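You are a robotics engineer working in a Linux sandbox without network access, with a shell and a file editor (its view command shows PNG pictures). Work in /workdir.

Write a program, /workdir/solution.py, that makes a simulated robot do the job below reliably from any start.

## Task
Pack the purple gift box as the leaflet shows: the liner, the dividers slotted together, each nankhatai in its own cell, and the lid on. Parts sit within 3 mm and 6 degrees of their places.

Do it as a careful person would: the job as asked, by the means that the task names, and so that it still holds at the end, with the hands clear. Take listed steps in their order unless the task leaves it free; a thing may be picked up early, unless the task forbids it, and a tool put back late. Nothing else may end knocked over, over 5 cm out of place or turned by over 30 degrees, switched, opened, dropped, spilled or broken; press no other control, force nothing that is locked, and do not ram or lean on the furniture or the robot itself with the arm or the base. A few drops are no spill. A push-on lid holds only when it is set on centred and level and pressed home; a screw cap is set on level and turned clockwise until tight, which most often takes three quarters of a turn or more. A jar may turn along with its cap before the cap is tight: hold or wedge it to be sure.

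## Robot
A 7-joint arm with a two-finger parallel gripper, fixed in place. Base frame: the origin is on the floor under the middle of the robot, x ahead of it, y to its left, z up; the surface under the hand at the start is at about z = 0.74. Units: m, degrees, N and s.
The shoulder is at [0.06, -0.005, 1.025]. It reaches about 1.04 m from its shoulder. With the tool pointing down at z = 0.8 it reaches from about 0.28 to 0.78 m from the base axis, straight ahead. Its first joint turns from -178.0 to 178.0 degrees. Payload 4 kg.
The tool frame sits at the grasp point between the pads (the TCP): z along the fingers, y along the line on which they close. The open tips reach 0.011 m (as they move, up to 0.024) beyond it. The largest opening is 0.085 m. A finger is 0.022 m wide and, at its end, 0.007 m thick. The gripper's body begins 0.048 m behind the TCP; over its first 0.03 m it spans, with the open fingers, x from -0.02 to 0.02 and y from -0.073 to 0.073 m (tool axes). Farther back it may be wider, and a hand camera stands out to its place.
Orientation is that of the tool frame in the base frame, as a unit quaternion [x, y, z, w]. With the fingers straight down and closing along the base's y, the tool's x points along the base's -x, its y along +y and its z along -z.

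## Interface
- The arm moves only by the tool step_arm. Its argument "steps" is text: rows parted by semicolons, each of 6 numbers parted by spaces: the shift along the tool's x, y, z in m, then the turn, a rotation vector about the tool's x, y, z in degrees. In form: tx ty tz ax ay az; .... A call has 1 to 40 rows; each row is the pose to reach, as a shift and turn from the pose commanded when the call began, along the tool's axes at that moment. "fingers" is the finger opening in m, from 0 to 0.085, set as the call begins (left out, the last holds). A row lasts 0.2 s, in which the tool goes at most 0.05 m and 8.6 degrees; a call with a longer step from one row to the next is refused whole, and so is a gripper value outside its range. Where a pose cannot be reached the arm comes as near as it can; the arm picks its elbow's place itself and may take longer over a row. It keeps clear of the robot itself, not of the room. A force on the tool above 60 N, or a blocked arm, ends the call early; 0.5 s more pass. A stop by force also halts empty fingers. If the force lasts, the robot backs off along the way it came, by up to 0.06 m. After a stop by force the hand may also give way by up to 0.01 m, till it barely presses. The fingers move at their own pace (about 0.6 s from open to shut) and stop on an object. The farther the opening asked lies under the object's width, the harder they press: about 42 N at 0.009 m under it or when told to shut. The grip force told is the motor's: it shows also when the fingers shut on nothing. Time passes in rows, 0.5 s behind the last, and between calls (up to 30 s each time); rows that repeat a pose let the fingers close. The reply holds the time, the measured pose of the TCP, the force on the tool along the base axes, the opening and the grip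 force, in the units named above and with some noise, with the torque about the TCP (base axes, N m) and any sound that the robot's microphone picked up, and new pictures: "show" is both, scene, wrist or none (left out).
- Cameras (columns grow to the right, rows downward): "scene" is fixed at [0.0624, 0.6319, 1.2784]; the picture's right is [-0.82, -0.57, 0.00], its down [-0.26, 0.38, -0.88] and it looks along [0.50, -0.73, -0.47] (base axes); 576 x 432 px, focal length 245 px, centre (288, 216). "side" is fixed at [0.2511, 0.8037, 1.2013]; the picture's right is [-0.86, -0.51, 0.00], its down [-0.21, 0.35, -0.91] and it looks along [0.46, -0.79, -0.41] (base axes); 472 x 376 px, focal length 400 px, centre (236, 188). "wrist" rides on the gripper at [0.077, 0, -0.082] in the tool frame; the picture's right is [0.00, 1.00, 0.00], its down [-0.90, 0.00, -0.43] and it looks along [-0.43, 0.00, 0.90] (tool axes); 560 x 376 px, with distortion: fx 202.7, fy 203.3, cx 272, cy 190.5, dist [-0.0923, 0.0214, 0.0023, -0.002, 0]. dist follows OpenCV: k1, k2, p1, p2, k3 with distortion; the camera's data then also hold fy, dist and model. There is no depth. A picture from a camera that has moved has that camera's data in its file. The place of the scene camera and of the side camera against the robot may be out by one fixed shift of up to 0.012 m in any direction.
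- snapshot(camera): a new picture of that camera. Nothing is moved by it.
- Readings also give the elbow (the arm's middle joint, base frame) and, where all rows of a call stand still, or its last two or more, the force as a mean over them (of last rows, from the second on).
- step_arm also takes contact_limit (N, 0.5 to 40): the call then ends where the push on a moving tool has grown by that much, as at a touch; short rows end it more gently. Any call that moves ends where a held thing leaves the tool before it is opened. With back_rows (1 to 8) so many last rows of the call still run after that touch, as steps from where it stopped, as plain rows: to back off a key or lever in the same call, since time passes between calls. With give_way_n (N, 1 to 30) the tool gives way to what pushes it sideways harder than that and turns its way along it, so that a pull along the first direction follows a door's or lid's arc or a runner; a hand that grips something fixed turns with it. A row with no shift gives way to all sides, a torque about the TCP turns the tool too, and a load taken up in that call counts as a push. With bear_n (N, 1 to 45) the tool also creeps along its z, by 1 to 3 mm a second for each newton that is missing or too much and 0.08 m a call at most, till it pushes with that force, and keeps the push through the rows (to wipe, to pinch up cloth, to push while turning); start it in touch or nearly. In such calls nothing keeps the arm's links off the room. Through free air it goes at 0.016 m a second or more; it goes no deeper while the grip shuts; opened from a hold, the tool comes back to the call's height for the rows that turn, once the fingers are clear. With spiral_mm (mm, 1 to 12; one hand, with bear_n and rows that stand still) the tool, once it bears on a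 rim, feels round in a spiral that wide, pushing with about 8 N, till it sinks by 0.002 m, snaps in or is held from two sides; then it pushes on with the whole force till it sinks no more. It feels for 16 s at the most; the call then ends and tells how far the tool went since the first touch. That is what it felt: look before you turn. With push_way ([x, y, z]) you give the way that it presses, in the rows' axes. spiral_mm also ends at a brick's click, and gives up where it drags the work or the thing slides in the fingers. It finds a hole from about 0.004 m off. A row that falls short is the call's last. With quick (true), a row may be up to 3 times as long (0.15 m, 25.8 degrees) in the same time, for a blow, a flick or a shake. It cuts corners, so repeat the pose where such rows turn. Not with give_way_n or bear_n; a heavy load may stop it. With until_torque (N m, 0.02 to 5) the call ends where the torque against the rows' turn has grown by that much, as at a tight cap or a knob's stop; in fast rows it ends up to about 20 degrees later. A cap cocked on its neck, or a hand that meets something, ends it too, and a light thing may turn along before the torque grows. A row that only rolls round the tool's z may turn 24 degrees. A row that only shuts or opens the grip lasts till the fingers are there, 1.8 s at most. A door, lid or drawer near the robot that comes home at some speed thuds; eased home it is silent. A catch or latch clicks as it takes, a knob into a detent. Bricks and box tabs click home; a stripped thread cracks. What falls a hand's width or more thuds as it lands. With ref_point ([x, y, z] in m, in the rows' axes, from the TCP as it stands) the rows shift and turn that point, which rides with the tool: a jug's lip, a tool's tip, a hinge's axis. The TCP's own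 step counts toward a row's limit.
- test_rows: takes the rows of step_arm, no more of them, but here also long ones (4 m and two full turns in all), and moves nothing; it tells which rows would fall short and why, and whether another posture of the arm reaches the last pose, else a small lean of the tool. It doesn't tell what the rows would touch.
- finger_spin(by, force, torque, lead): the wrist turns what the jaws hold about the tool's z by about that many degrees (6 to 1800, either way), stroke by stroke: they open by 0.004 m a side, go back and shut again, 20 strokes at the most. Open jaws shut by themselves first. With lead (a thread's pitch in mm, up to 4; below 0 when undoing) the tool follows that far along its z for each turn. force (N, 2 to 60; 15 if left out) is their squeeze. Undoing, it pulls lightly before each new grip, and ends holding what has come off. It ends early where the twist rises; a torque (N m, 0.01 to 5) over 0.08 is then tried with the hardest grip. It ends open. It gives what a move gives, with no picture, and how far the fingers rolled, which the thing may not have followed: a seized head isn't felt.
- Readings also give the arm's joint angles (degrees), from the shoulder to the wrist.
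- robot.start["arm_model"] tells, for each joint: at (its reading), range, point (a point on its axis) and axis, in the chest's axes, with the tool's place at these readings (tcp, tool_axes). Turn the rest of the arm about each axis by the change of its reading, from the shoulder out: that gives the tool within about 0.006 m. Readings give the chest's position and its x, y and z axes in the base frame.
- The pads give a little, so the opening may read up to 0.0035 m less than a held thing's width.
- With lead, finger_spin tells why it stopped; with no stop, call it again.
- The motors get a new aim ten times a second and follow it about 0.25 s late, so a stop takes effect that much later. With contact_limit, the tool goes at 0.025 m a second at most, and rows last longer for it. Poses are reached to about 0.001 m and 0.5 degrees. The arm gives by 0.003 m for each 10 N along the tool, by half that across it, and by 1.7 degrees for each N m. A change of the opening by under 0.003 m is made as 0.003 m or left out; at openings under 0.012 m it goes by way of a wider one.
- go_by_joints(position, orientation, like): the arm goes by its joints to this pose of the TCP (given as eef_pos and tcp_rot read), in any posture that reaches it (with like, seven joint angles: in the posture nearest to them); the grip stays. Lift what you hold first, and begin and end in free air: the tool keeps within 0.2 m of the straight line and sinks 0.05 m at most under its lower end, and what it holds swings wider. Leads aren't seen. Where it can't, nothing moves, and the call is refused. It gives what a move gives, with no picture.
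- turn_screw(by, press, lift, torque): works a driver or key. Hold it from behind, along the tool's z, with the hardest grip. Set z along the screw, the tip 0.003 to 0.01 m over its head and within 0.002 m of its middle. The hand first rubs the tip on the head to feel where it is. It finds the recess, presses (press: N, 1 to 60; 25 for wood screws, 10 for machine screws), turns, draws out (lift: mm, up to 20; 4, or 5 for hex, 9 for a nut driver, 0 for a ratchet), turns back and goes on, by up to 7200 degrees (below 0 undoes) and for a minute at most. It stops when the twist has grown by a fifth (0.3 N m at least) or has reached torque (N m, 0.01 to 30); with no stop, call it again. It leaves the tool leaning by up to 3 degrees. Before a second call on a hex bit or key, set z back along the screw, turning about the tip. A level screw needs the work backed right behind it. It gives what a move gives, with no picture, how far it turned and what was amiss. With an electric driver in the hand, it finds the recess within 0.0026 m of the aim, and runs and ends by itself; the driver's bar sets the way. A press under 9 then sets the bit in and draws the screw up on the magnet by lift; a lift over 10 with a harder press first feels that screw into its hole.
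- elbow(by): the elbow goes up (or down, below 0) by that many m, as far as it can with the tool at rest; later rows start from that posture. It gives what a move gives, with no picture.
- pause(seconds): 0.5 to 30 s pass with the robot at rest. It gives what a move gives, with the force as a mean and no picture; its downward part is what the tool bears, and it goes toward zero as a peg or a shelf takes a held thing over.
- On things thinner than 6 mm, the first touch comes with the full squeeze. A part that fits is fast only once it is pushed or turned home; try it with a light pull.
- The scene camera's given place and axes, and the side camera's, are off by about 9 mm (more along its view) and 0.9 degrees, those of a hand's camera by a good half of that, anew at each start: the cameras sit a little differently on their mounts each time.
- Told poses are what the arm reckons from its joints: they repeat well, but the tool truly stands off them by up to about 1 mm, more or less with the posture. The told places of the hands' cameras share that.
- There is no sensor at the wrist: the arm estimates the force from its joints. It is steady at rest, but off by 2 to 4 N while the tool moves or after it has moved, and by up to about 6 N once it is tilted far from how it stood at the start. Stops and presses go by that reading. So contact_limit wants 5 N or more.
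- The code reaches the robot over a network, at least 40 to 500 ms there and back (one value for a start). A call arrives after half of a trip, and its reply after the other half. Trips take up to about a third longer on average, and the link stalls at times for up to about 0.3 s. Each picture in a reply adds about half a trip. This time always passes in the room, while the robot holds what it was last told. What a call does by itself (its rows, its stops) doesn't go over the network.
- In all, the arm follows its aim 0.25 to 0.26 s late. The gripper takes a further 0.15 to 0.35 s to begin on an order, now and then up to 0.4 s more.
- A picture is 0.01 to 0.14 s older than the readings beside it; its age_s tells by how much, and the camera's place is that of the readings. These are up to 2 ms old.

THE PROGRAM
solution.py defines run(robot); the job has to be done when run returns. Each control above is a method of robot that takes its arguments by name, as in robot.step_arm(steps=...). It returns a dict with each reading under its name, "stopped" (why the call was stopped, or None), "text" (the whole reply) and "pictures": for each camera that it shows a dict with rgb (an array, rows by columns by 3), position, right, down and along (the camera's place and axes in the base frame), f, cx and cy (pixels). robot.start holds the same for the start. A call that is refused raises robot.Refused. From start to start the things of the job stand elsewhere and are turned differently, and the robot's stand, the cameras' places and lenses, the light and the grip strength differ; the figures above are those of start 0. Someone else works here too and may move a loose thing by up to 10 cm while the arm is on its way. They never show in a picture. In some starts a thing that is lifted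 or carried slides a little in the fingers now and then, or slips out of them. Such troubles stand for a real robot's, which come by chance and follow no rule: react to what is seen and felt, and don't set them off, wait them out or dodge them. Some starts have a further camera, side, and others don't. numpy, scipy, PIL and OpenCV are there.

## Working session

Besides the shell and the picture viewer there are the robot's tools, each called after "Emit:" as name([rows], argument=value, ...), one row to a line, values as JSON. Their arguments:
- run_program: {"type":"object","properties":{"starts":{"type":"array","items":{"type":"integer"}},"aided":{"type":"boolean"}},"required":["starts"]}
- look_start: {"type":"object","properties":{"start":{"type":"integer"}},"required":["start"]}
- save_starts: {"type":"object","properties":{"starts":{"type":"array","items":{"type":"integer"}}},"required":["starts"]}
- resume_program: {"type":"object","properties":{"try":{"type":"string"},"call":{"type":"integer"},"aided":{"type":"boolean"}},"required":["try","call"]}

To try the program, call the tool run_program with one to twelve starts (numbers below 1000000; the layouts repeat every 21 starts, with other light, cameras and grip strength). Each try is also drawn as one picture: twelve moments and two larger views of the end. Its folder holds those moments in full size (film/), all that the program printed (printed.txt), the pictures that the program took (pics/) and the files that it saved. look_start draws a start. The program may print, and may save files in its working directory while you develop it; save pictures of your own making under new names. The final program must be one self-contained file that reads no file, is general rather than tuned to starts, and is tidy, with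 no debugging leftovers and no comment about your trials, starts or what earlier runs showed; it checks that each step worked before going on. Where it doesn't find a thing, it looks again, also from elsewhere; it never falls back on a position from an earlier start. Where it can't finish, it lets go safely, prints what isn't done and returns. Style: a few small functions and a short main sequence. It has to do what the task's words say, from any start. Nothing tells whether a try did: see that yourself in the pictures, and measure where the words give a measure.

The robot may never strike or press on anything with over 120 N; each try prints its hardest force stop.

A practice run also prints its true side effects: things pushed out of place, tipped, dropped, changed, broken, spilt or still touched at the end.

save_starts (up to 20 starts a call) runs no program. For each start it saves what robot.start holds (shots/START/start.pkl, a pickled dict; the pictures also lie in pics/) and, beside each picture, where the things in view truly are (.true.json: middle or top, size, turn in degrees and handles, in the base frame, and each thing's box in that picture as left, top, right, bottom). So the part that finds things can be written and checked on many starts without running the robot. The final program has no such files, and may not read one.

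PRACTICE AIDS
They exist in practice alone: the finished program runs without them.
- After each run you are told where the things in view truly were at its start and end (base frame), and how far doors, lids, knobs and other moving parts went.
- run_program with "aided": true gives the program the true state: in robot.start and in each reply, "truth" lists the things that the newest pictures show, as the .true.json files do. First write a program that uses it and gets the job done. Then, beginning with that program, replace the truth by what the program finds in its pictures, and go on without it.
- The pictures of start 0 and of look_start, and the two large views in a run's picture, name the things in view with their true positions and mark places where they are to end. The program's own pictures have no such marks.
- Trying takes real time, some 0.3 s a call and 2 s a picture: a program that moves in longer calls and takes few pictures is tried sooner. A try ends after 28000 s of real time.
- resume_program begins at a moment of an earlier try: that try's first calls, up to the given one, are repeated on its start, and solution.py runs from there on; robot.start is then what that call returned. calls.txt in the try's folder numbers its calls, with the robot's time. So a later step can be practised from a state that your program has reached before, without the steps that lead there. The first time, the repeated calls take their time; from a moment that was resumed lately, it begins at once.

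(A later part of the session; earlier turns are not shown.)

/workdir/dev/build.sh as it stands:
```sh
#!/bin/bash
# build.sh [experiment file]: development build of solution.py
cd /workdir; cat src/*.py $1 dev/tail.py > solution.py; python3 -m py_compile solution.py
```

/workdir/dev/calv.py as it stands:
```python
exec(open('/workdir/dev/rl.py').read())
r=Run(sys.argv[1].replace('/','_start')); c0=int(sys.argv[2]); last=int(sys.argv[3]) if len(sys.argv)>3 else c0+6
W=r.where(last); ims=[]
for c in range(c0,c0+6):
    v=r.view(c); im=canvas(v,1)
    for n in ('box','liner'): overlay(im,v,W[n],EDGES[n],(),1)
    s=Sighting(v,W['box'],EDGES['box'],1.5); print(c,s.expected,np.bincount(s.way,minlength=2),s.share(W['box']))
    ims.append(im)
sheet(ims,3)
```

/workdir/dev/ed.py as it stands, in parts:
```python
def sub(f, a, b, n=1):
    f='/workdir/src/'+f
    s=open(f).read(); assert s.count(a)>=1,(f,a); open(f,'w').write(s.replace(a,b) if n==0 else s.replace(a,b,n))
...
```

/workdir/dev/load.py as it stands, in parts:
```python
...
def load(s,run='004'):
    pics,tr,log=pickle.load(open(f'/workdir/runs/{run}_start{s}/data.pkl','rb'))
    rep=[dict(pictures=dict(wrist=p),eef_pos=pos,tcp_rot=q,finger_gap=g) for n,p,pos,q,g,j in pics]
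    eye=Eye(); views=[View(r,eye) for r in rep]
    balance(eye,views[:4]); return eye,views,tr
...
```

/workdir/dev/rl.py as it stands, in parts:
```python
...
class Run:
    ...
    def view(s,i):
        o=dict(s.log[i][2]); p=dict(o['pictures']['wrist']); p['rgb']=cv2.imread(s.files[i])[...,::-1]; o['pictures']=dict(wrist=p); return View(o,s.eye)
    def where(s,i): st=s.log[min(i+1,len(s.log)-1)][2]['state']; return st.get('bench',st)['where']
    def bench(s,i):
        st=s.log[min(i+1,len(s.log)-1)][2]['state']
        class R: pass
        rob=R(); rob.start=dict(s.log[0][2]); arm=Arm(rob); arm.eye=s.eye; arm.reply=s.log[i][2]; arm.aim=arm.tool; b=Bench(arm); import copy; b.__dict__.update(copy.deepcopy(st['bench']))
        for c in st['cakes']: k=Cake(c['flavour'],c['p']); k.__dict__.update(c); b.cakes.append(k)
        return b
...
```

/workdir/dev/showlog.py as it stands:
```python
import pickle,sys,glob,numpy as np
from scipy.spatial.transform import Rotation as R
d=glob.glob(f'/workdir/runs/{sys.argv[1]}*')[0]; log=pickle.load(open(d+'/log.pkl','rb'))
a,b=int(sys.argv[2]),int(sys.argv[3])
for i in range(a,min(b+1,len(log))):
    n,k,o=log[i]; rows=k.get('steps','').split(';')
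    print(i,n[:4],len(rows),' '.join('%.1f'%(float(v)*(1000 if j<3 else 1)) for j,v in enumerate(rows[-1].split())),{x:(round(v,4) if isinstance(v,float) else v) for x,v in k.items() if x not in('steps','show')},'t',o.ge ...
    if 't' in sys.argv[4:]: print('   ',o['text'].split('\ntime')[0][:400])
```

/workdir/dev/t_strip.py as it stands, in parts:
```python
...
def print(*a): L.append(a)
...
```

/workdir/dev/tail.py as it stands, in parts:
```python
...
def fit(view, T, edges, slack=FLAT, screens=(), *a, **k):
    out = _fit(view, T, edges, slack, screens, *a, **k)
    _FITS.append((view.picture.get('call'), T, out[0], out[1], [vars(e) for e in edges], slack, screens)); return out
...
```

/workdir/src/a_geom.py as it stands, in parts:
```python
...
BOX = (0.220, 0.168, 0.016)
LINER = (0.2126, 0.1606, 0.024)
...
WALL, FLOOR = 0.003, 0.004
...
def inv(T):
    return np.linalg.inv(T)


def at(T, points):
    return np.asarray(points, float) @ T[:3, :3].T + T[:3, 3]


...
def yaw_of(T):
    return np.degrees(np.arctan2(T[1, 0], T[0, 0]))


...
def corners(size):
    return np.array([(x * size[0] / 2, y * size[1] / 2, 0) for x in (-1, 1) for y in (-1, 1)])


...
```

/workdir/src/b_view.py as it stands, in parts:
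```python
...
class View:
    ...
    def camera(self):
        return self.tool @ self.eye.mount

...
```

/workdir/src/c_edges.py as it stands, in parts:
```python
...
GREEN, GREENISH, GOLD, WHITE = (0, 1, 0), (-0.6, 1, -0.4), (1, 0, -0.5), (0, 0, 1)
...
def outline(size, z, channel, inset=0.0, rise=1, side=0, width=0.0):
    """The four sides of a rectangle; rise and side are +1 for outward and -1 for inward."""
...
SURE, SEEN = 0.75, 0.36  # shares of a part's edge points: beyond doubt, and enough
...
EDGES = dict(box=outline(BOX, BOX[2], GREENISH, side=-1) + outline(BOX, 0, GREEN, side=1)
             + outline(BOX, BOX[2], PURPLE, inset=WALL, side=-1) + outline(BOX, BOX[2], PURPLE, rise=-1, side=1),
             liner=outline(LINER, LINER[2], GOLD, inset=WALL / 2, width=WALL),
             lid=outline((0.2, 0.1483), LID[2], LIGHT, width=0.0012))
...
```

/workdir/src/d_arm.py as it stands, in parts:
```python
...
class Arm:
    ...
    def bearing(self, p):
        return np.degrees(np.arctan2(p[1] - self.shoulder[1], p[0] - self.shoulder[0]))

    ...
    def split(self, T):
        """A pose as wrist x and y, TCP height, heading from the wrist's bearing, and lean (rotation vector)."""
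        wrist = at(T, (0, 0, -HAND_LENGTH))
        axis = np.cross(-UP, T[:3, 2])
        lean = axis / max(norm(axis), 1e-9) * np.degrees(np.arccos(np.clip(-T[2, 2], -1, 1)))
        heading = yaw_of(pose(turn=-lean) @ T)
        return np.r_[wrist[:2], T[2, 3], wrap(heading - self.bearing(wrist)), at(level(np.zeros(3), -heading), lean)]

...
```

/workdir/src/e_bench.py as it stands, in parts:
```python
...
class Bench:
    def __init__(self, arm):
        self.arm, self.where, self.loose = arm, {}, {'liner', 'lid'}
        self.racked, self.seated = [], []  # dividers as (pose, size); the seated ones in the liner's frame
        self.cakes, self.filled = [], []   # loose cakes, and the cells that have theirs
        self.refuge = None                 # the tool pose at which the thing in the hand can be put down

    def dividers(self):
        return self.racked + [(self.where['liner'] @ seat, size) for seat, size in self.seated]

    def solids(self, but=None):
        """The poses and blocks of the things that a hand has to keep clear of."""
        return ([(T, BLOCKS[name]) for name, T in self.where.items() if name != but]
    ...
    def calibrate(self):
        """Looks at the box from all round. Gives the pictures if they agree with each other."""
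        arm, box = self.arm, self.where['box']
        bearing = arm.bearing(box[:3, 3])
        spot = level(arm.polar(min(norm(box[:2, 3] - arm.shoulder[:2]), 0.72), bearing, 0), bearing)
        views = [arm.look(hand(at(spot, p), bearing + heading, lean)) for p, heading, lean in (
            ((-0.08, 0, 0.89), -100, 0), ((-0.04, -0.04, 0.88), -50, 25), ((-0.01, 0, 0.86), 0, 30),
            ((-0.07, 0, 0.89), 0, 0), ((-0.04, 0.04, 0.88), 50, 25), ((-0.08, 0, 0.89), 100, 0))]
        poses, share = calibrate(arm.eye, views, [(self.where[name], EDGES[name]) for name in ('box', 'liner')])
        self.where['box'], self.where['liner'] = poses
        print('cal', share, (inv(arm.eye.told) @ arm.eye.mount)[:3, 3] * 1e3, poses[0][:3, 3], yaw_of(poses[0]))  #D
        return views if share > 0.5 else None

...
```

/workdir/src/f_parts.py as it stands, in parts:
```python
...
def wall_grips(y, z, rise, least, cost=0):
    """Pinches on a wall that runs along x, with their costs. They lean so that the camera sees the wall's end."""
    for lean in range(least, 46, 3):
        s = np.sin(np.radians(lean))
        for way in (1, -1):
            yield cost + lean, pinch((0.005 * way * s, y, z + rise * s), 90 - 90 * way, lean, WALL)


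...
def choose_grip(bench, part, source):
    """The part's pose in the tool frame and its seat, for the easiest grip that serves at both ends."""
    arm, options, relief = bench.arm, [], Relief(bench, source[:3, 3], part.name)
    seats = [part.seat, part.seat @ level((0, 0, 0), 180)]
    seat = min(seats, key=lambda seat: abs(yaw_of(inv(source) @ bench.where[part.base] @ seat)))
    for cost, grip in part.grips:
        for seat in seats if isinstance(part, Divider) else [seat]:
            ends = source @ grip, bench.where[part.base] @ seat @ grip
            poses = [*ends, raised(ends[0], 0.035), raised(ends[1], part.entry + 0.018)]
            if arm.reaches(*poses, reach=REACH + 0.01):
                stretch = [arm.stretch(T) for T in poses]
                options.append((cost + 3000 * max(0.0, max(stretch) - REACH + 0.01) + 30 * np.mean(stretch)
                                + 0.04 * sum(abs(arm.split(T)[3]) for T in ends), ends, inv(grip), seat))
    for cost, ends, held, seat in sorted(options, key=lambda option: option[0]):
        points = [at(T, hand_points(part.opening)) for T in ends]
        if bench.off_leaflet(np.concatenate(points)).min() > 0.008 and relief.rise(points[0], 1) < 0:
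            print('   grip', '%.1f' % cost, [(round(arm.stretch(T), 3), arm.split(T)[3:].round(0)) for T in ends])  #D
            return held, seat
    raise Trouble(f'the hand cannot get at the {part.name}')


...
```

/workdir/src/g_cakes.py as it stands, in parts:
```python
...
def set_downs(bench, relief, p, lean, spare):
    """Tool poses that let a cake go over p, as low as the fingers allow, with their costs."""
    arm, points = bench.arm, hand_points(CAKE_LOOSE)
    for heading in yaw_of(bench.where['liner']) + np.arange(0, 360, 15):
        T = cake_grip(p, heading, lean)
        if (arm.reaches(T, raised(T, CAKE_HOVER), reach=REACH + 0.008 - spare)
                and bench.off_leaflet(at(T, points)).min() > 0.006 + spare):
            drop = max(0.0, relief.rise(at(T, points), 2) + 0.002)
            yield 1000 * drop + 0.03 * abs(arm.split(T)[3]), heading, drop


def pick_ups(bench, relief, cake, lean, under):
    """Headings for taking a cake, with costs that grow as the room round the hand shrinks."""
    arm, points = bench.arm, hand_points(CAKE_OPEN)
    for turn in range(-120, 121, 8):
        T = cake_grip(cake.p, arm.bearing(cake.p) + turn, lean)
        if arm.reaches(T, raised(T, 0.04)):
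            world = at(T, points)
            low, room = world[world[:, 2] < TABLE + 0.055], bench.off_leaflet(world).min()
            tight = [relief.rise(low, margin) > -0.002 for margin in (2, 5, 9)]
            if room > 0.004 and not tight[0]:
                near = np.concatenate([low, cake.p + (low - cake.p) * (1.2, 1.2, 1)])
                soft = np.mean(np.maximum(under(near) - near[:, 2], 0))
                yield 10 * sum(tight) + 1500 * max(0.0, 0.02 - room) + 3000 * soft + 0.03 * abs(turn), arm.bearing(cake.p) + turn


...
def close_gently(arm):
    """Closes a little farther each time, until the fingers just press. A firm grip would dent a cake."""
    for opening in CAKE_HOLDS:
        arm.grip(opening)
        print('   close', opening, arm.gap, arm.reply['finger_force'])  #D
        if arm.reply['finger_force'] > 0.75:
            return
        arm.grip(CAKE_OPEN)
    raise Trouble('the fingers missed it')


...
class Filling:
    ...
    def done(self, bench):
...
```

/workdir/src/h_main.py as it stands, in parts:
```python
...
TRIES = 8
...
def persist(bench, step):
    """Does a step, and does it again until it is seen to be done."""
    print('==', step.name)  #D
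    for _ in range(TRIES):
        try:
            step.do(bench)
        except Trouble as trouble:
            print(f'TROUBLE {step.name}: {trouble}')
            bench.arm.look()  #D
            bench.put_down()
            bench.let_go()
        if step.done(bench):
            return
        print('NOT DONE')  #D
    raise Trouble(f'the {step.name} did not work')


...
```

View /workdir/v/a.png

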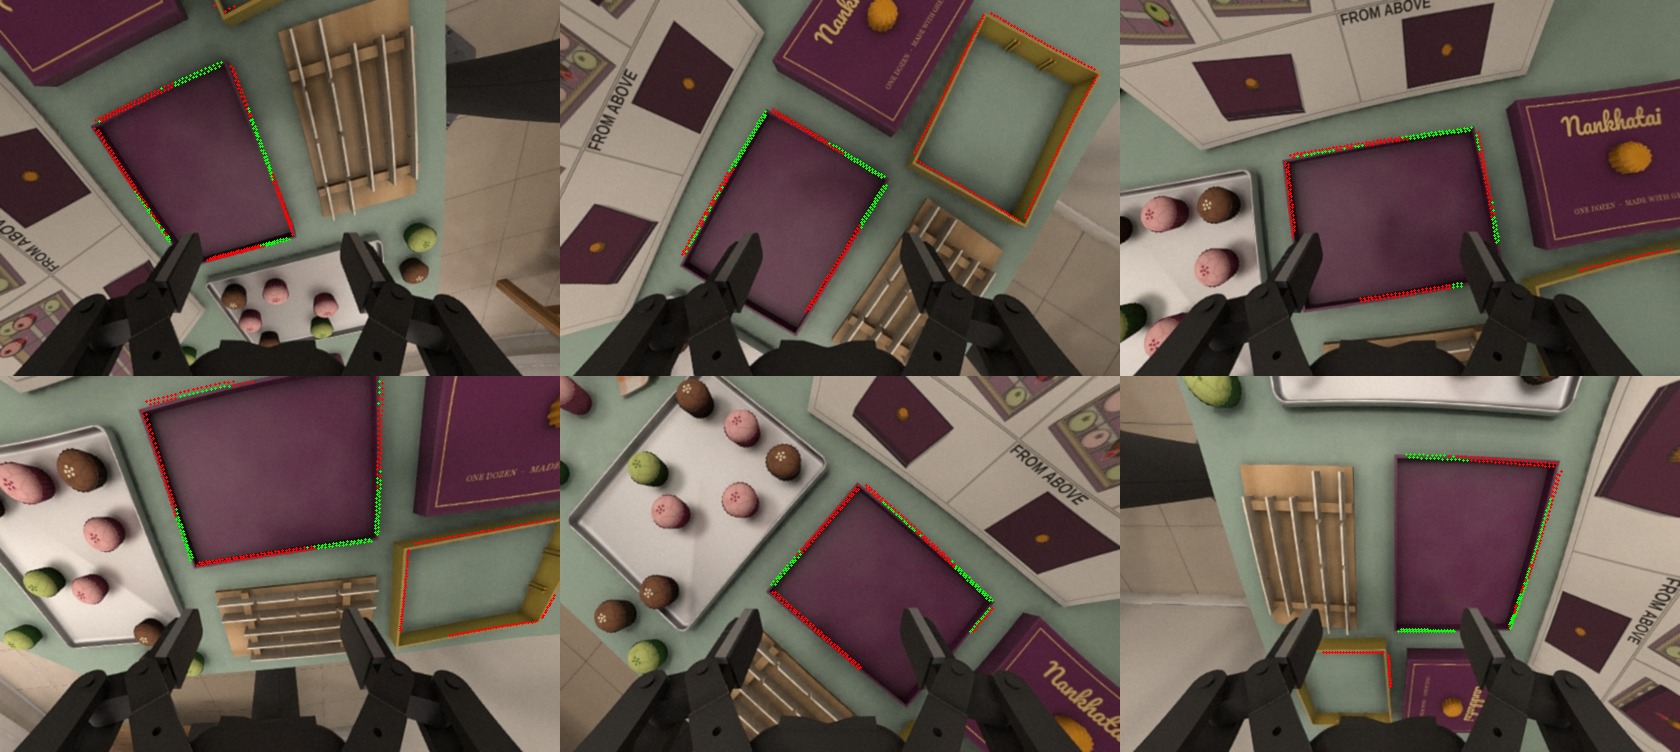

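```bash
cd /workdir && python3 dev/calv.py 041/171 5 23; python3 dev/showlog.py 041_start171 4 11 j | cut -c1-260; for s in 041/174 033/153 033/154; do echo $s; python3 dev/calv.py $s 5 10; done
```

```text
5 [138 179] [138 116] 0.03910614525139665
6 [ 75 181] [ 75 181] 1.0
7 [ 99 151] [ 99 151] 1.0
8 [145 152] [145 152] 1.0
9 [ 95 166] [ 95 166] 1.0
10 [113 100] [113  91] 0.89
4 step 9 -85.4 276.3 -53.4 -21.2 0.0 33.9 {'fingers': 0.085} t 14.2 [0.4595, -0.1512, 1.0989] F [-3.7, -2.0, -0.5] gap 0.0852 0.1  [-38.6, -5.4, -15.3, 110.4, -4.2, 42.8, 4.9]
5 step 15 31.6 -123.9 267.1 -24.6 -25.4 85.8 {} t 21.6 [0.661, -0.092, 0.8905] F [-0.2, -0.4, -1.3] gap 0.0852 0.1  [-13.8, 48.5, -10.8, 61.8, 8.4, 70.3, -104.7]
6 step 9 32.5 -46.4 10.1 10.9 23.4 -49.2 {} t 24.2 [0.6951, -0.1374, 0.8801] F [-1.4, -3.5, -1.4] gap 0.0852 0.1  [-7.7, 45.5, -9.4, 75.8, 36.7, 50.4, -78.2]
7 step 9 -18.8 -48.5 13.3 23.1 4.6 -44.4 {} t 26.9 [0.729, -0.1023, 0.8598] F [-2.6, -2.2, 0.7] gap 0.0852 0.1  [-25.2, 46.2, -27.8, 87.9, 47.9, 25.1, -37.6]
8 step 6 -36.6 -0.0 -55.9 -0.0 -30.1 0.0 {} t 28.9 [0.6709, -0.0936, 0.89] F [-1.3, -1.1, -1.5] gap 0.0852 0.0  [-19.1, 52.0, -24.6, 58.0, 19.8, 73.8, -10.6]
9 step 9 30.0 -39.9 10.0 10.9 23.4 -49.2 {} t 31.5 [0.7059, -0.0587, 0.8795] F [0.0, 0.1, -0.9] gap 0.0852 0.1  [-37.5, 53.9, -46.5, 75.0, 22.6, 46.5, 39.0]
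10 step 9 -46.7 -4.9 -33.0 10.9 -23.4 -49.2 {} t 34.1 [0.6603, -0.0923, 0.8896] F [0.1, -1.6, -1.1] gap 0.0852 0.0  [-27.9, 56.3, -48.0, 60.5, 39.2, 78.0, 78.2]
11 step 3 0.0 -0.1 -60.1 -0.0 -0.0 -0.0 {'fingers': 0.085} t 37.5 [0.6608, -0.0922, 0.9504] F [-0.3, -1.1, -0.7] gap 0.0852 0.0  [-26.7, 53.1, -48.5, 54.2, 36.9, 85.6, 80.8]
041/174
5 [120  97] [115  68] 0.6804123711340206
6 [ 95 178] [ 91 178] 0.9368421052631579
7 [ 96 154] [ 95 153] 0.9895833333333334
8 [149 156] [149 156] 1.0
9 [ 75 180] [ 75 173] 0.9444444444444444
10 [132 184] [132 128] 0.5815217391304348
033/153
5 [124  89] [124  78] 0.7528089887640449
6 [ 85 178] [ 83 178] 0.8
7 [ 93 129] [ 93 129] 1.0
8 [150 165] [150 161] 0.9696969696969697
9 [ 75 181] [ 75 170] 0.9171270718232044
10 [130 185] [130 131] 0.5297297297297298
033/154
5 [138  76] [107  72] 0.7681159420289855
6 [ 75 173] [ 60 173] 0.5866666666666667
7 [ 79 123] [ 78 123] 0.9873417721518988
8 [150 180] [147 180] 0.98
9 [ 79 178] [ 79 178] 1.0
10 [127  88] [126  78] 0.8863636363636364
```

View /workdir/v/a.png

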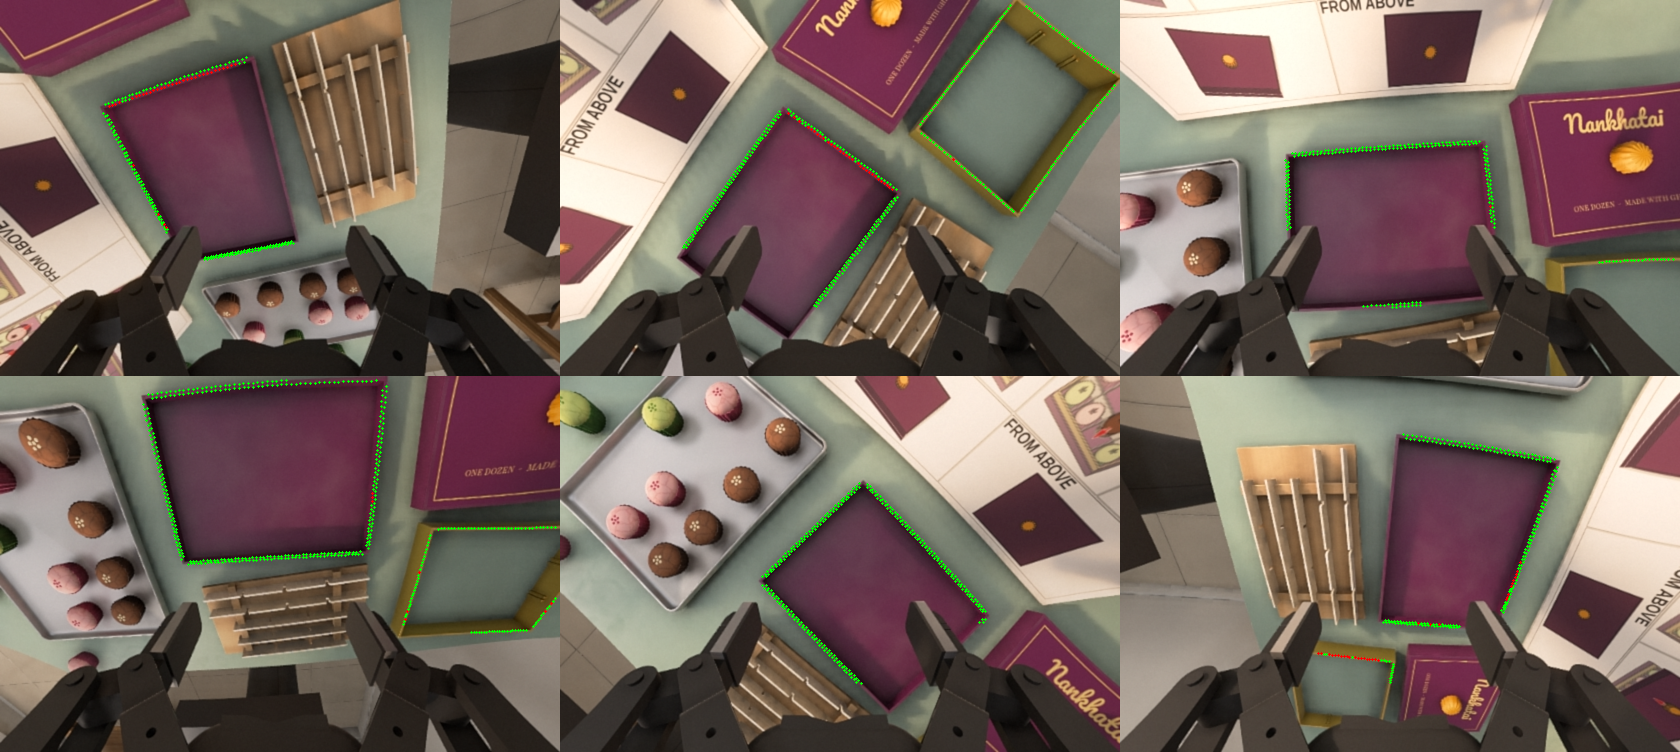

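```bash
cd /workdir && cat > /tmp/q.py <<'E'
exec(open('/workdir/dev/rl.py').read())
r=Run('041_start171'); W=r.where(23)
for c in (5,6,7,17,18):
    v=r.view(c); T,s=fit(v,W['box'],EDGES['box']); print(c,s,(T-W['box'])[:3,3]*1e3,yaw_of(T)-yaw_of(W['box']),v.picture.get('age_s'),r.log[c][2]['time']-r.log[c-1][2]['time'],len(r.log[c][1]['steps'].split(';')), r.log[c][2]['text'][:80])
# all runs: view 5 against the others
for d in sorted(glob.glob('/workdir/runs/03[35]*')+glob.glob('/workdir/runs/041*')):
    r=Run(d[14:]); W=r.where(10 if '171' not in d else 23); out=[]
    for c in range(5,11):
        v=r.view(c); T,s=fit(v,W['box'],EDGES['box']); out.append('%.1f/%.2f'%(abs(at(T,corners(BOX))-at(W['box'],corners(BOX))).max()*1e3,v.picture['age_s']))
    print(d[14:],*out)
E
OMP_NUM_THREADS=1 python3 /tmp/q.py
```

```text
5 0.8555555555555555 [1.432 0.005 0.   ] -0.002846995194758506 0.103 7.400000000000002 15 time: 21.6
eef_pos: [0.661, -0.092, 0.8905]
tcp_rot: [-0.584, 0.812, 0.0, 0.002]
6 1.0 [ 0.    -0.069 -0.   ] 0.022862227721674344 0.114 2.599999999999998 9 time: 24.2
eef_pos: [0.6951, -0.1374, 0.8801]
tcp_rot: [0.852, -0.476, 0.19, 0.1
7 1.0 [0.043 0.037 0.   ] 0.029004681201570293 0.093 2.6999999999999993 9 time: 26.9
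eef_pos: [0.729, -0.1023, 0.8598]
tcp_rot: [0.963, -0.07, 0.26, 0.018
17 0.8764044943820225 [ 0.052 -0.013  0.   ] 0.0035975077101966235 0.11 1.7000000000000028 5 time: 64.0
eef_pos: [0.6681, -0.0927, 0.8901]
tcp_rot: [-0.587, 0.809, 0.001, 0.
18 1.0 [-0.074 -0.107 -0.   ] 0.0313517766555691 0.088 2.5999999999999943 9 time: 66.6
eef_pos: [0.7027, -0.1383, 0.8803]
tcp_rot: [0.853, -0.476, 0.188, 0.
033_start147 0.0/0.05 0.1/0.04 0.1/0.05 0.1/0.02 0.2/0.05 0.1/0.02
033_start148 0.2/0.03 0.3/0.03 0.2/0.05 0.2/0.03 0.0/0.04 0.4/0.04
033_start149 0.2/0.04 0.2/0.01 0.1/0.03 0.1/0.02 0.2/0.03 0.2/0.02
033_start150 0.2/0.03 0.3/0.04 0.3/0.02 0.1/0.03 0.1/0.02 0.3/0.03
033_start151 0.2/0.07 0.3/0.09 0.1/0.10 0.1/0.07 0.2/0.07 0.1/0.10
033_start152 0.1/0.04 0.1/0.02 0.1/0.03 0.1/0.05 0.1/0.04 0.4/0.02
033_start153 0.3/0.10 0.7/0.10 0.4/0.12 0.1/0.11 0.1/0.12 0.1/0.11
033_start154 0.1/0.10 0.2/0.08 0.2/0.09 0.1/0.08 0.2/0.07 0.1/0.09
033_start155 0.3/0.03 0.2/0.04 0.1/0.03 0.1/0.03 0.4/0.05 0.6/0.03
033_start156 0.2/0.03 0.3/0.04 0.1/0.05 0.1/0.03 0.4/0.04 0.5/0.04
033_start157 0.2/0.03 0.2/0.02 0.4/0.03 0.1/0.04 0.4/0.03 0.1/0.05
033_start158 0.2/0.05 0.2/0.04 0.1/0.04 0.2/0.03 0.2/0.02 0.2/0.05
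035_start159 0.1/0.05 0.2/0.05 0.2/0.04 0.1/0.02 0.3/0.05 0.2/0.05
035_start160 0.2/0.05 0.2/0.05 0.1/0.04 0.1/0.03 0.2/0.03 0.2/0.05
035_start161 0.1/0.03 0.2/0.05 0.1/0.04 0.1/0.04 0.2/0.03 0.3/0.02
035_start162 0.2/0.02 0.2/0.04 0.4/0.04 0.2/0.03 0.3/0.05 0.5/0.04
035_start163 0.2/0.10 0.1/0.12 0.3/0.11 0.2/0.10 0.2/0.12 0.2/0.12
035_start164 0.2/0.04 0.1/0.02 0.2/0.05 0.1/0.04 0.3/0.04 0.2/0.03
035_start165 0.2/0.03 0.2/0.04 0.2/0.04 0.2/0.01 0.2/0.04 0.2/0.02
035_start166 0.3/0.09 0.2/0.09 0.2/0.09 0.3/0.10 0.3/0.10 0.3/0.10
041_start168 0.5/0.03 0.1/0.04 0.3/0.03 0.1/0.05 0.2/0.03 0.1/0.04
041_start169 0.1/0.12 0.2/0.14 0.1/0.13 0.1/0.14 0.2/0.14 0.2/0.14
041_start170 0.1/0.04 0.2/0.02 0.2/0.03 0.1/0.04 0.1/0.05 0.2/0.02
041_start171 1.4/0.10 0.1/0.11 0.1/0.09 0.3/0.12 0.1/0.09 0.3/0.12
041_start172 0.2/0.03 0.1/0.04 0.1/0.03 0.1/0.03 0.1/0.04 0.1/0.02
041_start173 0.1/0.02 0.2/0.03 0.1/0.04 0.0/0.01 0.1/0.03 0.2/0.03
041_start174 0.2/0.02 0.1/0.04 0.2/0.02 0.1/0.03 0.2/0.03 0.2/0.04
041_start175 0.2/0.09 0.1/0.09 0.2/0.09 0.1/0.10 0.2/0.12 0.2/0.10
041_start176 0.1/0.03 0.1/0.05 0.1/0.02 0.2/0.04 0.2/0.06 0.2/0.04
041_start177 0.1/0.03 0.1/0.02 0.1/0.02 0.1/0.04 0.1/0.04 0.1/0.04
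```

```bash
cd /workdir && cat > dev/refit.py <<'E'
exec(open('/workdir/dev/rl.py').read())
NEW=outline(LINER, LINER[2], GOLD, inset=WALL / 2, width=WALL)+outline(LINER,LINER[2],GOLD,rise=-1,side=-1)
rows=[]
for d in sorted(glob.glob('/workdir/runs/041*')+glob.glob('/workdir/runs/033*'))[int(sys.argv[1])::2]:
    r=Run(d[14:]); done=set()
    for call,T0,T,sh,es,slack,screens in r.fits:
        if len(es)==4 and es[0]['width']==WALL and call not in done and slack[2]<1:
            done.add(call); v=r.view(call); T2,s2=fit(v,T0,NEW,slack,screens)
            rows.append((int(d[-3:]),call,sh,s2,abs(at(T,corners(LINER))-at(T2,corners(LINER))).max()*1e3,abs(at(T0,corners(LINER))-at(T,corners(LINER))).max()*1e3,abs(at(T0,corners(LINER))-at(T2,corners(LINER))).max()*1e3,len(screens), v.camera[2,3]))
np.save(f'/tmp/refit{sys.argv[1]}.npy',rows)
E
(OMP_NUM_THREADS=1 python3 dev/refit.py 0 & OMP_NUM_THREADS=1 python3 dev/refit.py 1; wait); python3 - <<'E'
import numpy as np
np.set_printoptions(precision=2,suppress=True,linewidth=200)
R=np.r_[np.load('/tmp/refit0.npy'),np.load('/tmp/refit1.npy')]; print(len(R))
ok=R[:,2]>0.36
print(np.percentile(R[ok][:,2:7],[0,1,5,25,50,75,95,99,100],axis=0))
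print(R[(R[:,2]<0.5)&(R[:,3]>0)|(R[:,3]<0.5)&(R[:,2]>0)])
print(R[ok][np.argsort(-R[ok][:,4])[:10]])
E
```

```text
886
[[0.4  0.36 0.   0.04 0.03]
 [0.5  0.5  0.   0.08 0.07]
 [0.62 0.67 0.02 0.15 0.15]
 [1.   1.   0.03 0.3  0.3 ]
 [1.   1.   0.05 0.46 0.46]
 [1.   1.   0.08 0.63 0.65]
 [1.   1.   0.25 0.95 1.  ]
 [1.   1.   0.98 1.25 1.3 ]
 [1.   1.   1.68 2.49 2.45]]
[[147.   249.     0.3    0.6    0.06   0.71   0.77   1.     0.89]
 [149.   217.     0.4    0.8    0.17   1.17   1.33   1.     0.89]
 [151.   139.     0.6    0.43   0.03   0.43   0.42   1.     0.9 ]
 [153.   204.     0.5    0.36   0.06   0.31   0.31   1.     0.9 ]
 [157.   135.     0.44   0.72   1.51   0.52   1.82   1.     0.89]
 [168.    15.     0.     0.04  12.11   0.45  12.21   0.     0.85]
 [168.    24.     0.     0.04   9.08   0.49   9.11   0.     0.85]
 [168.    33.     0.     0.06   6.4    0.61   6.58   0.     0.85]
 [168.    42.     0.     0.04   7.89   0.44   7.99   0.     0.85]
 [168.    60.     0.     0.06   6.59   0.41   6.58   0.     0.85]
 [168.    69.     0.     0.06   9.36   0.25   9.52   0.     0.85]
 [174.    15.     0.58   0.41   0.03   0.4    0.39   0.     0.87]
 [174.   213.     0.36   0.84   1.03   0.5    1.32   1.     0.99]
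 [174.   231.     0.32   0.75   1.13   0.26   1.15   1.     0.98]
 [174.   246.     0.35   0.77   1.24   0.37   1.31   1.     0.98]
 [174.   262.     0.32   0.77   1.11   0.36   1.3    1.     0.98]
 [174.   279.     0.27   0.79   1.33   0.69   1.54   1.     0.97]
 [174.   297.     0.25   0.76   1.26   0.53   1.37   1.     0.97]
 [174.   315.     0.19   0.73   1.08   0.39   1.08   1.     0.97]
 [174.   331.     0.24   0.8    1.14   0.28   1.15   1.     0.97]
 [148.    15.     0.62   0.45   0.08   0.97   1.01   0.     0.86]
 [150.   123.     0.6    0.42   0.02   0.57   0.59   1.     0.9 ]
 [154.    15.     0.58   0.41   0.07   0.62   0.63   0.     0.87]
 [177.   312.     0.4    0.9    1.07   0.52   0.69   1.     0.94]]
[[148.    12.     0.59   0.59   1.68   0.86   0.84   0.     0.9 ]
 [157.   135.     0.44   0.72   1.51   0.52   1.82   1.     0.89]
 [150.   190.     0.58   0.67   1.19   0.12   1.09   1.     0.9 ]
 [172.   140.     0.55   0.65   1.19   0.36   1.22   1.     0.89]
 [151.   165.     0.5    0.67   1.15   0.56   0.9    1.     0.89]
 [177.   312.     0.4    0.9    1.07   0.52   0.69   1.     0.94]
 [148.   200.     0.67   0.73   1.04   0.31   1.09   1.     0.9 ]
 [157.   174.     0.56   0.67   1.03   0.44   1.13   1.     0.89]
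 [169.   219.     0.71   0.71   1.     0.22   0.98   1.     0.89]
 [154.   194.     0.89   0.65   0.96   0.21   0.97   1.     0.89]]
```

```bash
cd /workdir && grep -n "wall_grips\|track(" src/*.py && cat src/f_strays.py
```

```text
src/e_bench.py:94:    def track(self, name, view, screens=()):
src/e_bench.py:131:            if not self.track(name, view):
src/f_parts.py:4:def wall_grips(y, z, rise, least, cost=0):
src/f_parts.py:56:             for grip in wall_grips(y * (LINER[1] - WALL) / 2, LINER[2] - depth, 0.011, 9, cost)]
src/f_parts.py:92:        self.grips = list(wall_grips(0, size[2] - 0.013, 0.009, 18))
src/f_parts.py:229:        if not bench.track(part.base, view, [(view.tool @ held, part.blocks, 0.001)]):
src/g_cakes.py:275:            if bench.track('liner', view, [(level(top - CAKE[2] * UP, 0), solid_blocks(CAKE), 0.002)]):


# ---------------------------------------------------------------- finding a divider that has fallen
def whiteness(bench, view):
    """How much whiter than the table the picture is, with the tops of the known dividers wiped out."""
    a, b, light, _ = view.tones(0.5)
    image = np.maximum(light - 3 * np.hypot(a - 0.02, b + 0.07) + 0.5, 0)
    known = np.zeros(image.shape, np.uint8)
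    for T, size in bench.dividers():
        top = at(T, np.outer(np.linspace(-0.52, 0.52, 20), (size[0], 0, 0)) + size[2] * UP)
        cv2.polylines(known, [np.int32(view.project(top[view.framed(top, -40)]).round())], False, 1, 5)
    return np.where(known, cv2.morphologyEx(image, cv2.MORPH_OPEN, np.ones((9, 9))), image)


def readings(bench, views, images, points):
    """What each view's image shows at these points; not a number where the liner hides them."""
    for view, image in zip(views, images):
        hidden = shadowed(view.camera[:3, 3], points, bench.where['liner'], BLOCKS['liner'], 0)
        yield np.where(hidden, np.nan, view.sample(image, points))


def strip_scores(bench, views, images, poses, length, width):
    """How well a white strip, lying in the x-y plane of each of these poses, stands out in the views."""
    x = np.r_[-0.002 - length / 2, np.linspace(0.002 - length / 2, length / 2 - 0.002, 14), length / 2 + 0.002]
    y = np.array([-1, -1, 0, 1, 1]) * (width / 2 + np.array([0.0015, -0.001, 0, -0.001, 0.0015]))
    grid = np.array([(u, v, 0, 1) for u in x for v in y]).T
    total, count = 0, 2
    for w in readings(bench, views, images, (poses @ grid).transpose(0, 2, 1)[..., :3]):
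        w = w.reshape(-1, len(x), len(y))
        sides = w[:, 1:-1, 1:4].min(2) - w[:, 1:-1, [0, 4]].max(2)
        ends = w[:, [1, -2], 2] - w[:, [0, -1], 2]
        contrast = np.tanh(np.c_[sides, ends, ends] / 0.45)
        total, count = total + np.nansum(contrast, 1), count + np.isfinite(contrast).sum(1)
    return total / np.maximum(count, 36)


def white_lines(bench, views, images, centre, length, rng):
    """Poses whose x axes run through pairs of points that are white and narrow in all the views."""
    points = np.r_[centre[:2], bench.table] + rng.uniform((-0.17, -0.17, 0), (0.17, 0.17, 0.045), (600, 800, 3))
    narrow = [cv2.morphologyEx(np.nan_to_num(image), cv2.MORPH_TOPHAT, np.ones((35, 35))) + 0 * image for image in images]
    narrow = np.array(list(readings(bench, views, narrow, points)))
    points = points[(np.sum(narrow > 0.25, 0) >= 2) & ~np.any(narrow < 0.1, 0) & (bench.off_leaflet(points) > 0.003)]
    a, b = rng.choice(np.r_[points, [centre, centre + (0.1, 0, 0)]], (2, 20000))
    a, b = (p[(norm(a - b) > 0.06) & (norm(a - b) < length)] for p in (a, b))
    way = (b - a) / norm(b - a)[:, None]
    return level((a + b) / 2, np.degrees(np.arctan2(way[:, 1], way[:, 0]))) @ pose(turn=np.outer(way[:, 2], (0, -57.3, 0)))


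def find_strip(bench, views, centre, size):
    """The score, pose and width of the white strip that shows best: a divider's face, or its top if it stands."""
    rng, results = np.random.default_rng(0), []
    images = [np.where(view.hand_mask(), np.nan, whiteness(bench, view)).astype(np.float32) for view in views]
    lines = white_lines(bench, views, images, centre, size[0], rng)
    for width, lowest, roll, spin in ((size[1], size[2] - 0.0015, 0, 0), (size[2], 0, 0, 15), (size[2], 0, 90, 15)):
        poses = lines @ pose(turn=(roll, 0, 0))
        for spread in np.geomspace(1.5, 0.08, 30):
            scores = (strip_scores(bench, views, images, poses, size[0], width)
                      - (poses[:, 2, 3] < bench.table + lowest) - 0.15 * np.minimum(abs(poses[:, 2, 1]), 0.25))
            best = poses[np.argsort(-scores)[:40]]
            change = rng.normal(size=(15, 40, 6)) * spread * (12, 1.5, 3, spin, 1.5, 1) * (rng.random((15, 40, 6)) < 0.5)
            poses = np.concatenate([best, *(best @ nudge(change))])
        strip = max(best[0] @ pose(turn=[(0, 0, 0), (180, 0, 0)]), key=lambda T: T[2, 2])
        if tilt_of(strip) > 60:  # on its edge
            up = np.sign(strip[2, 1])
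            strip, width = strip @ pose((0, up * width / 2, 0), (-90 * up, 0, 0)), size[1]
        results.append((scores.max(), strip, width))
    print('   strips', [('%.2f' % s, T[:3, 3], '%.0f %.0f' % (yaw_of(T), tilt_of(T))) for s, T, w in results[:1] + [max(results[1:], key=lambda r: r[0])]])  #D
    return max(results, key=lambda result: result[0])


def notch_depth(views, strip, size, y):
    """How dark a divider's notches show along this line of the strip."""
    notches = np.array((-1, 0, 1) if size == LONG else (-0.5, 0.5)) * PITCH
    points = at(strip, [[(x + dx, y, 0) for dx in np.arange(-0.006, 0.0061, 0.0005)] for x in notches])
    rows = np.concatenate([view.sample(np.log(view.raw[..., 2] + 6), points)[view.sees(points).all(1)] for view in views])
    depth = np.median(np.minimum(rows[:, :4].mean(1), rows[:, -4:].mean(1)) - rows[:, 6:-6].min(1))
    print('   notch', y, '%.2f' % depth)  #D
    return depth


class Stray:
    """A divider that is out of its place. Its pose is that of the strip that shows: its upper edge if it stands,
    else its face, with y toward its top."""

    def __init__(self, views, strip, width, size):
        self.pose, self.width, self.size, self.lies = strip, width, size, width > size[1]
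        if self.lies:
            left = notch_depth(views, strip, size, 0.006) > notch_depth(views, strip, size, -0.006)
            self.pose = strip @ level((0, 0, 0), 0 if left == (size == LONG) else 180)
        self.upright = not self.lies and (notch_depth(views, strip, size, 0) > 0.2) == (size == LONG)
        self.p, self.heading = strip[:3, 3], yaw_of(strip)


def find_stray(bench, size):
    centres = [T[:3, 3] for T in (bench.arm.left_at, bench.clearing, bench.where['rack'], bench.where['box'])]
    for _ in range(7):
        if not centres:
            break
        centre = np.r_[centres.pop(0)[:2], TABLE]
        views = [bench.look_at(at(level(centre, bench.arm.bearing(centre) + way), (0.07, 0, 0)), 0.11)
                 for way in (0, 90, 180, 270)]
        score, strip, width = find_strip(bench, views, centre, size)
        if score > 0.33 and norm(strip[:2, 3] - centre[:2]) > 0.07:
            centres.insert(0, strip[:3, 3])
        elif score > 0.45:
            return Stray(views, strip, width, size)
    raise Trouble('it is not to be seen')


# ---------------------------------------------------------------- standing a fallen divider up
EDGES_HOLD = 0.0155  # the opening that holds a lying divider gently by its long edges


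def corner_pinch(p, heading, lean):
    """The leaning tool with the lowest corners of its finger tips on either side of p."""
    return pinch(p, heading, lean, 0.01) @ pose((0.011, 0, 0))


def has_room(bench, relief, T, opening):
    points = at(T, hand_points(opening))
    return relief.rise(points, 1) < 0 and bench.off_leaflet(points).min() > 0.008 and bench.arm.reaches(T, raised(T, 0.04))


def stray_grip(bench, relief, stray, misses):
    """A pinch between a stray's notches for which there is room, at its middle unless that has been missed.
    Gives the tool's pose on the stray, the opening, and whether it is at the middle."""
    places = [0] + [side * x for x in np.arange(PITCH / 4, stray.size[0] / 2 - 0.007, PITCH / 2) for side in (1, -1)]
    plays = ((0.008, 0), (0.005, 0), (0.005, 0.003), (0.005, -0.003), (0.0025, 0))
    depths = (0,) if stray.lies else (0.009, 0.006)
    for x, (play, y), depth, lean, way in product(places[misses:], plays, depths, (42, 35, 28), (1, -1)):
        grip, opening = corner_pinch((x - 0.004 * way, y, -depth), 90 - 90 * way, lean), stray.width + 2 * play
        if all(has_room(bench, relief, stray.pose @ grip, gap) for gap in (opening, stray.width)):
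            print('   stray grip', x, play, y, depth, lean, way)  #D
            return grip, opening, x == 0
    return None


def over_clearing(bench, grip):
    """The tool pose that puts a divider, gripped like this, on the clearing."""
    poses = [bench.clearing @ level((0, 0, 0), turn) @ grip for turn in (0, 180)]
    return bench.in_front(min(poses, key=lambda T: 1e4 * norm((bench.in_front(T) - T)[:3, 3]) + abs(bench.arm.split(T)[3])))


def topple_in_hand(bench, grip):
    """Turns the hand on its side and opens it a little, so that a divider held by its edges falls flat on a pad."""
    arm, T = bench.arm, pose(turn=(108, 0, 0)) @ grip
    T = level((0.68, 0, 0.96), -np.degrees(np.arctan2(T[1, 2], T[0, 2]))) @ T
    bearing = arm.bearing(bench.clearing[:3, 3])
    T = min((level((*arm.shoulder[:2], 0), bearing + turn) @ T for turn in (0, -20, 20, -40, 40, -60, 60)),
            key=lambda T: norm((bench.in_front(T) - T)[:3, 3]))
    upright = hand(arm.polar(0.5, arm.bearing(T[:3, 3]), 0.96), arm.bearing(T[:3, 3]) + arm.split(T)[3])
    bench.go(upright)
    if arm.gap > LONG[2] - 0.001:
        arm.lift_elbow()
        arm.move(T, rest=3)
        arm.grip(0.024)
        arm.grip(0.0)
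        print('   toppled', arm.gap, arm.reply['joint angles'])  #D
        if not arm.holding:
            arm.unload()
        arm.move(upright)


def fetch(bench, stray, grip, opening, at_middle):
    """Takes a stray to the clearing; one that lay and is held by its middle is stood up. Tells whether it caught it."""
    arm, size = bench.arm, stray.size
    view = bench.look(raised(stray.pose @ grip, 0.03), fingers=opening)
    spine = Edge(np.outer(np.linspace(-0.45, 0.45, 50), (size[0], 0, 0)), (1, 0, 0), (0, 1, 0), WHITE, stray.width)
    T = raised(fit(view, stray.pose, [spine], np.array([1e-3, 3, 1e-3, 1e-3, 1e-3, 1]))[0] @ grip, -0.004 * stray.lies)
    arm.move(raised(T, 0.016))
    arm.lower(T, 10)
    arm.grip(EDGES_HOLD * stray.lies)
    print('   edge gap', arm.gap, arm.reply['finger_force'], arm.reply['wrist_force'], (inv(stray.pose) @ T @ inv(grip))[:3, 3] * 1e3)  #D
    if caught := abs(arm.gap - stray.width) < (0.0012 if stray.lies else 0.0005):
        arm.load = at(inv(grip), corners(size) - (size[2] + size[1] - stray.width) * UP)
        bench.refuge = over_clearing(bench, raised(grip, size[2] + size[1] - stray.width))
        arm.rise(0.03, pace=0.01)
        if stray.lies and at_middle:
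            topple_in_hand(bench, grip)
        bench.put_down()
    bench.let_go()
    return caught


def drag(bench, relief, p, heading, shift, push, depth=0.0025):
    """Feels for a surface near p with the shut fingers, and draws them along, aiming `push` below it.
    Tells whether there was room for that."""
    arm = bench.arm
    for lean, turn in product((0, 12, 24, 36), (0, 180)):
        T = corner_pinch(p, heading + turn, lean)
        if has_room(bench, relief, raised(T, 0.002), 0.0) and arm.reaches(pose(shift) @ T):
            bench.go(raised(T, 0.02), fingers=0.0)
            arm.attempt(raised(T, -depth), contact_limit=10)
            print('   drag', p * 1e3, shift * 1e3, lean, arm.reply['wrist_force'], (arm.tool - T)[2, 3] * 1e3)  #D
            T[2, 3] = arm.tool[2, 3] - push
            arm.attempt(T, pose(shift) @ T, contact_limit=15)
            arm.rise(0.03, pace=0.015)
            return True
    return False


def make_way(bench, relief, stray):
    """Draws the box or the rack a little away from a stray beside it, or else the stray away from what is next to it.
    Gives the rack's shift."""
    across = level(stray.p, stray.heading)[:3, 1]
    for name, size, floor in (('box', BOX, FLOOR), ('rack', RACK, RACK[2])):
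        T = bench.where[name]
        gap = np.max(abs(at(inv(T), stray.p))[:2] - np.array(size[:2]) / 2)
        shift = (0.026 - gap) * across * np.sign(across @ (T[:3, 3] - stray.p))
        spots = sorted(product(np.arange(-0.04, 0.041, 0.004), repeat=2), key=norm)
        if 0 < gap < 0.02 and any(drag(bench, relief, at(T, (*spot, floor)), yaw_of(T), shift, 0.0015) for spot in spots):
            return shift * (name == 'rack')
    way = min((across, -across), key=lambda w: sum(relief.rise(stray.p[None] + d * w, 5) for d in (0.008, 0.016, 0.024)))
    if any(drag(bench, relief, stray.p + d * way, stray.heading, 0.012 * way, 0.0005, 0.003 + 0.009 * abs(stray.pose[2, 1]))
           for d in (0.006, 0.008)):
        return np.zeros(3)
    raise Trouble('the fingers cannot get at it')


def stand_up(bench, size):
    """Finds a divider that has fallen and sees to it that it stands free on the table. Gives its pose."""
    misses = 0
    for _ in range(10):
        stray = find_stray(bench, size)
        relief, foot = Relief(bench, stray.p), level((*stray.p[:2], bench.table), stray.heading)
        free = (not stray.lies and abs(stray.p[2] - bench.table - size[2]) < 0.003
                and abs(stray.pose[2, 0]) < 0.02 and relief.rise(foot[None, :3, 3], 30) < 0.003)
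        bench.arm.left_at = stray.pose
        if free and stray.upright:
            return foot
        if not free and (grip := stray_grip(bench, relief, stray, misses)):
            misses, shift = 0 if fetch(bench, stray, *grip) else misses + 1, np.zeros(3)
        else:
            shift = make_way(bench, relief, stray)
        bench.locate('liner')
        seen = look_at_rack(bench)
        bench.racked = [min(seen, key=lambda new: norm((new[0] - T)[:3, 3] - shift), default=(T, size))
                        for T, size in bench.racked]
    raise Trouble('it will not stand')
```

```bash
cd /workdir && cat > /tmp/p.py <<'E'
exec(open('/workdir/dev/ed.py').read())
sub('f_parts.py', "def wall_grips(y, z, rise, least, cost=0):", "def wall_grips(y, z, rise, cost=0):")
sub('f_parts.py', "for lean in range(least, 46, 3):", "for lean in range(18, 46, 3):")
sub('f_parts.py', "LINER[2] - depth, 0.011, 9, cost)]", "LINER[2] - depth, 0.011, cost)]")
sub('f_parts.py', "wall_grips(0, size[2] - 0.013, 0.009, 18))", "wall_grips(0, size[2] - 0.013, 0.009))")
sub('e_bench.py', "return views if share > 0.5 else None", "return views if share > SEEN else None")
sub('e_bench.py', """            return True
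        return False

    def above""", """            return True
        unmoved = abs(at(T, corners(BOX)) - at(self.where[name], corners(BOX))).max() < 0.0012
        return unmoved and share > 0.15 and name not in self.loose

    def above""")
sub('e_bench.py', """        self.refuge = None                 # the tool pose at which the thing in the hand can be put down
""", """        self.refuge = None                 # the tool pose at which the thing in the hand can be put down
        self.failures, self.dice = 0, np.random.default_rng(0)

    def whim(self):
        \"\"\"A cost to add to a grip, so that a step that keeps failing is not tried the same way again.\"\"\"
        return self.dice.uniform(0, 8) * (self.failures > 1)
""")
sub('f_parts.py', """                                + 0.04 * sum(abs(arm.split(T)[3]) for T in ends), ends, inv(grip), seat))""",
 """                                + 0.04 * sum(abs(arm.split(T)[3]) for T in ends) + bench.whim(), ends, inv(grip), seat))""")
sub('g_cakes.py', "yield 1000 * drop + 0.03 * abs(arm.split(T)[3]), heading, drop", "yield 1000 * drop + 0.03 * abs(arm.split(T)[3]) + 0.3 * bench.whim(), heading, drop")
sub('g_cakes.py', """                yield 10 * sum(tight) + 1500 * max(0.0, 0.02 - room) + 3000 * soft + 0.03 * abs(turn), arm.bearing(cake.p) + turn
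""", """                cost = 10 * sum(tight) + 1500 * max(0.0, 0.02 - room) + 3000 * soft + 0.03 * abs(turn)
                yield cost + bench.whim(), arm.bearing(cake.p) + turn
""")
sub('h_main.py', "for _ in range(TRIES):", "for bench.failures in range(TRIES):")
E
python3 /tmp/p.py && dev/build.sh; for s in 169 170 171 172 173 175 176 177 174; do echo -n "$s: "; grep -E " close | in hand" runs/041_start$s/notes.txt | awk '{if($2=="close") printf "%s%.1f", (p=="close"?",":" "), $5; else if (p=="close") printf ">%.1f", $NF; p=$2}'; echo; done; python3 dev/land2.py 41 | tail -8
```

```text
169:  1.0>1.2 0.1,1.3>1.9 1.4>0.8 1.1>0.6 0.0,1.2>1.2 0.9>1.3 0.2,2.6>2.3 1.3>1.1 0.4,2.4>2.3 1.3>0.5 1.0>0.9 0.6,2.0>1.9
170:  0.9>0.8 0.7,2.4>2.5 1.2>1.9 0.4,2.0>1.8 1.3>0.5 0.6,2.0>2.8 1.0>0.5 0.0,1.4>1.7 1.3>0.8 0.6,2.0>2.4 1.0>1.1 0.2,0.0,1.7>1.8
171:  1.3>0.8 0.8>0.0 0.9>0.5 0.2,2.2>1.5 0.7,0.4,1.5>2.4 1.1>1.4 0.2,1.3>1.1 0.1,1.6>1.7 1.7>1.8 0.2,2.3>1.8 0.5,0.4,2.1>1.9 0.2,1.2>1.4
172:  1.2>1.4 0.8>0.8 0.5,1.6>0.7 0.8>0.3 1.1>0.5 0.6,1.6>1.7 1.1>0.8 0.3,1.8>1.0 1.0>0.6 0.0,1.7>0.9 0.1,1.6>1.3 0.0,0.9>1.7
173:  0.6,1.7>2.1 0.5,0.0,1.3>1.7 0.9>1.3 0.2,1.6>1.0 0.9>0.8 0.4,2.1>1.7 0.6,1.3>2.0 0.0,0.6,1.6>1.7 0.1,0.6,1.6>2.0 0.8>0.2 0.1,1.6>1.6 0.8>0.1
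175:  0.8>0.8 0.8>0.9 1.0>0.8 0.0,1.5>1.0 0.0,1.6>1.1 1.6>1.2 0.1,1.3>1.3 1.8>1.4 0.7,1.6>1.3 0.2,1.8>1.5 0.5,0.1,1.4>1.3 0.7,2.6>1.6
176:  1.1>1.0 0.5,1.7>1.2 0.0,0.5,0.3,1.3>1.8 0.1,0.8>1.1 0.1,0.1,1.3>1.3 0.0,1.8>0.9 0.7,0.9>0.7 1.3>0.3 0.1,0.4,1.1>1.7 0.6,1.6>0.9 0.4,1.3>1.6 0.3,0.8>1.1
177:  0.3,1.3>1.2 0.9>0.5 0.6,1.1>1.2 0.1,1.5>1.2 0.8>0.2 0.2,1.4>1.5 0.1,0.0,1.2>1.0 0.1,1.3>0.7 0.5,0.6,1.1>0.8 1.2>1.3 1.5>0.7 0.4,2.0>2.0
174:  0.3,0.3,1.5>1.5 0.7,1.8>2.0 0.7,1.6>1.9 1.6>0.8 0.7,1.4>1.4 0.9>1.2 1.1>0.6 0.7,2.4>2.2 0.7,1.8>1.7 0.3,1.8>1.9 0.8>1.3
99
mean [ 0.007  0.168 -0.064  0.126 -0.033  0.023 11.495  4.615 41.4  ] 
sd [ 0.109  0.256  0.52   0.56   0.354  0.324  2.025 10.387  0.245]
landing pct [0.559 1.118 1.824 2.015]
corr 0.022223487364665173 0.47277925893670825 0.45436827784846257
[-0.   0.  -0.5 -2.   0.1 -0.5 11.  31.8 41.5] 041_start169 310 316 coco 3, column 3
```

```bash
cd /workdir && sed -i "s/arm.reply\['finger_force'\] > 0.75/arm.reply['finger_force'] > 0.95/" src/g_cakes.py && dev/build.sh && grep -n "> 0.95" solution.py
```

```text
1535:        if arm.reply['finger_force'] > 0.95:
```

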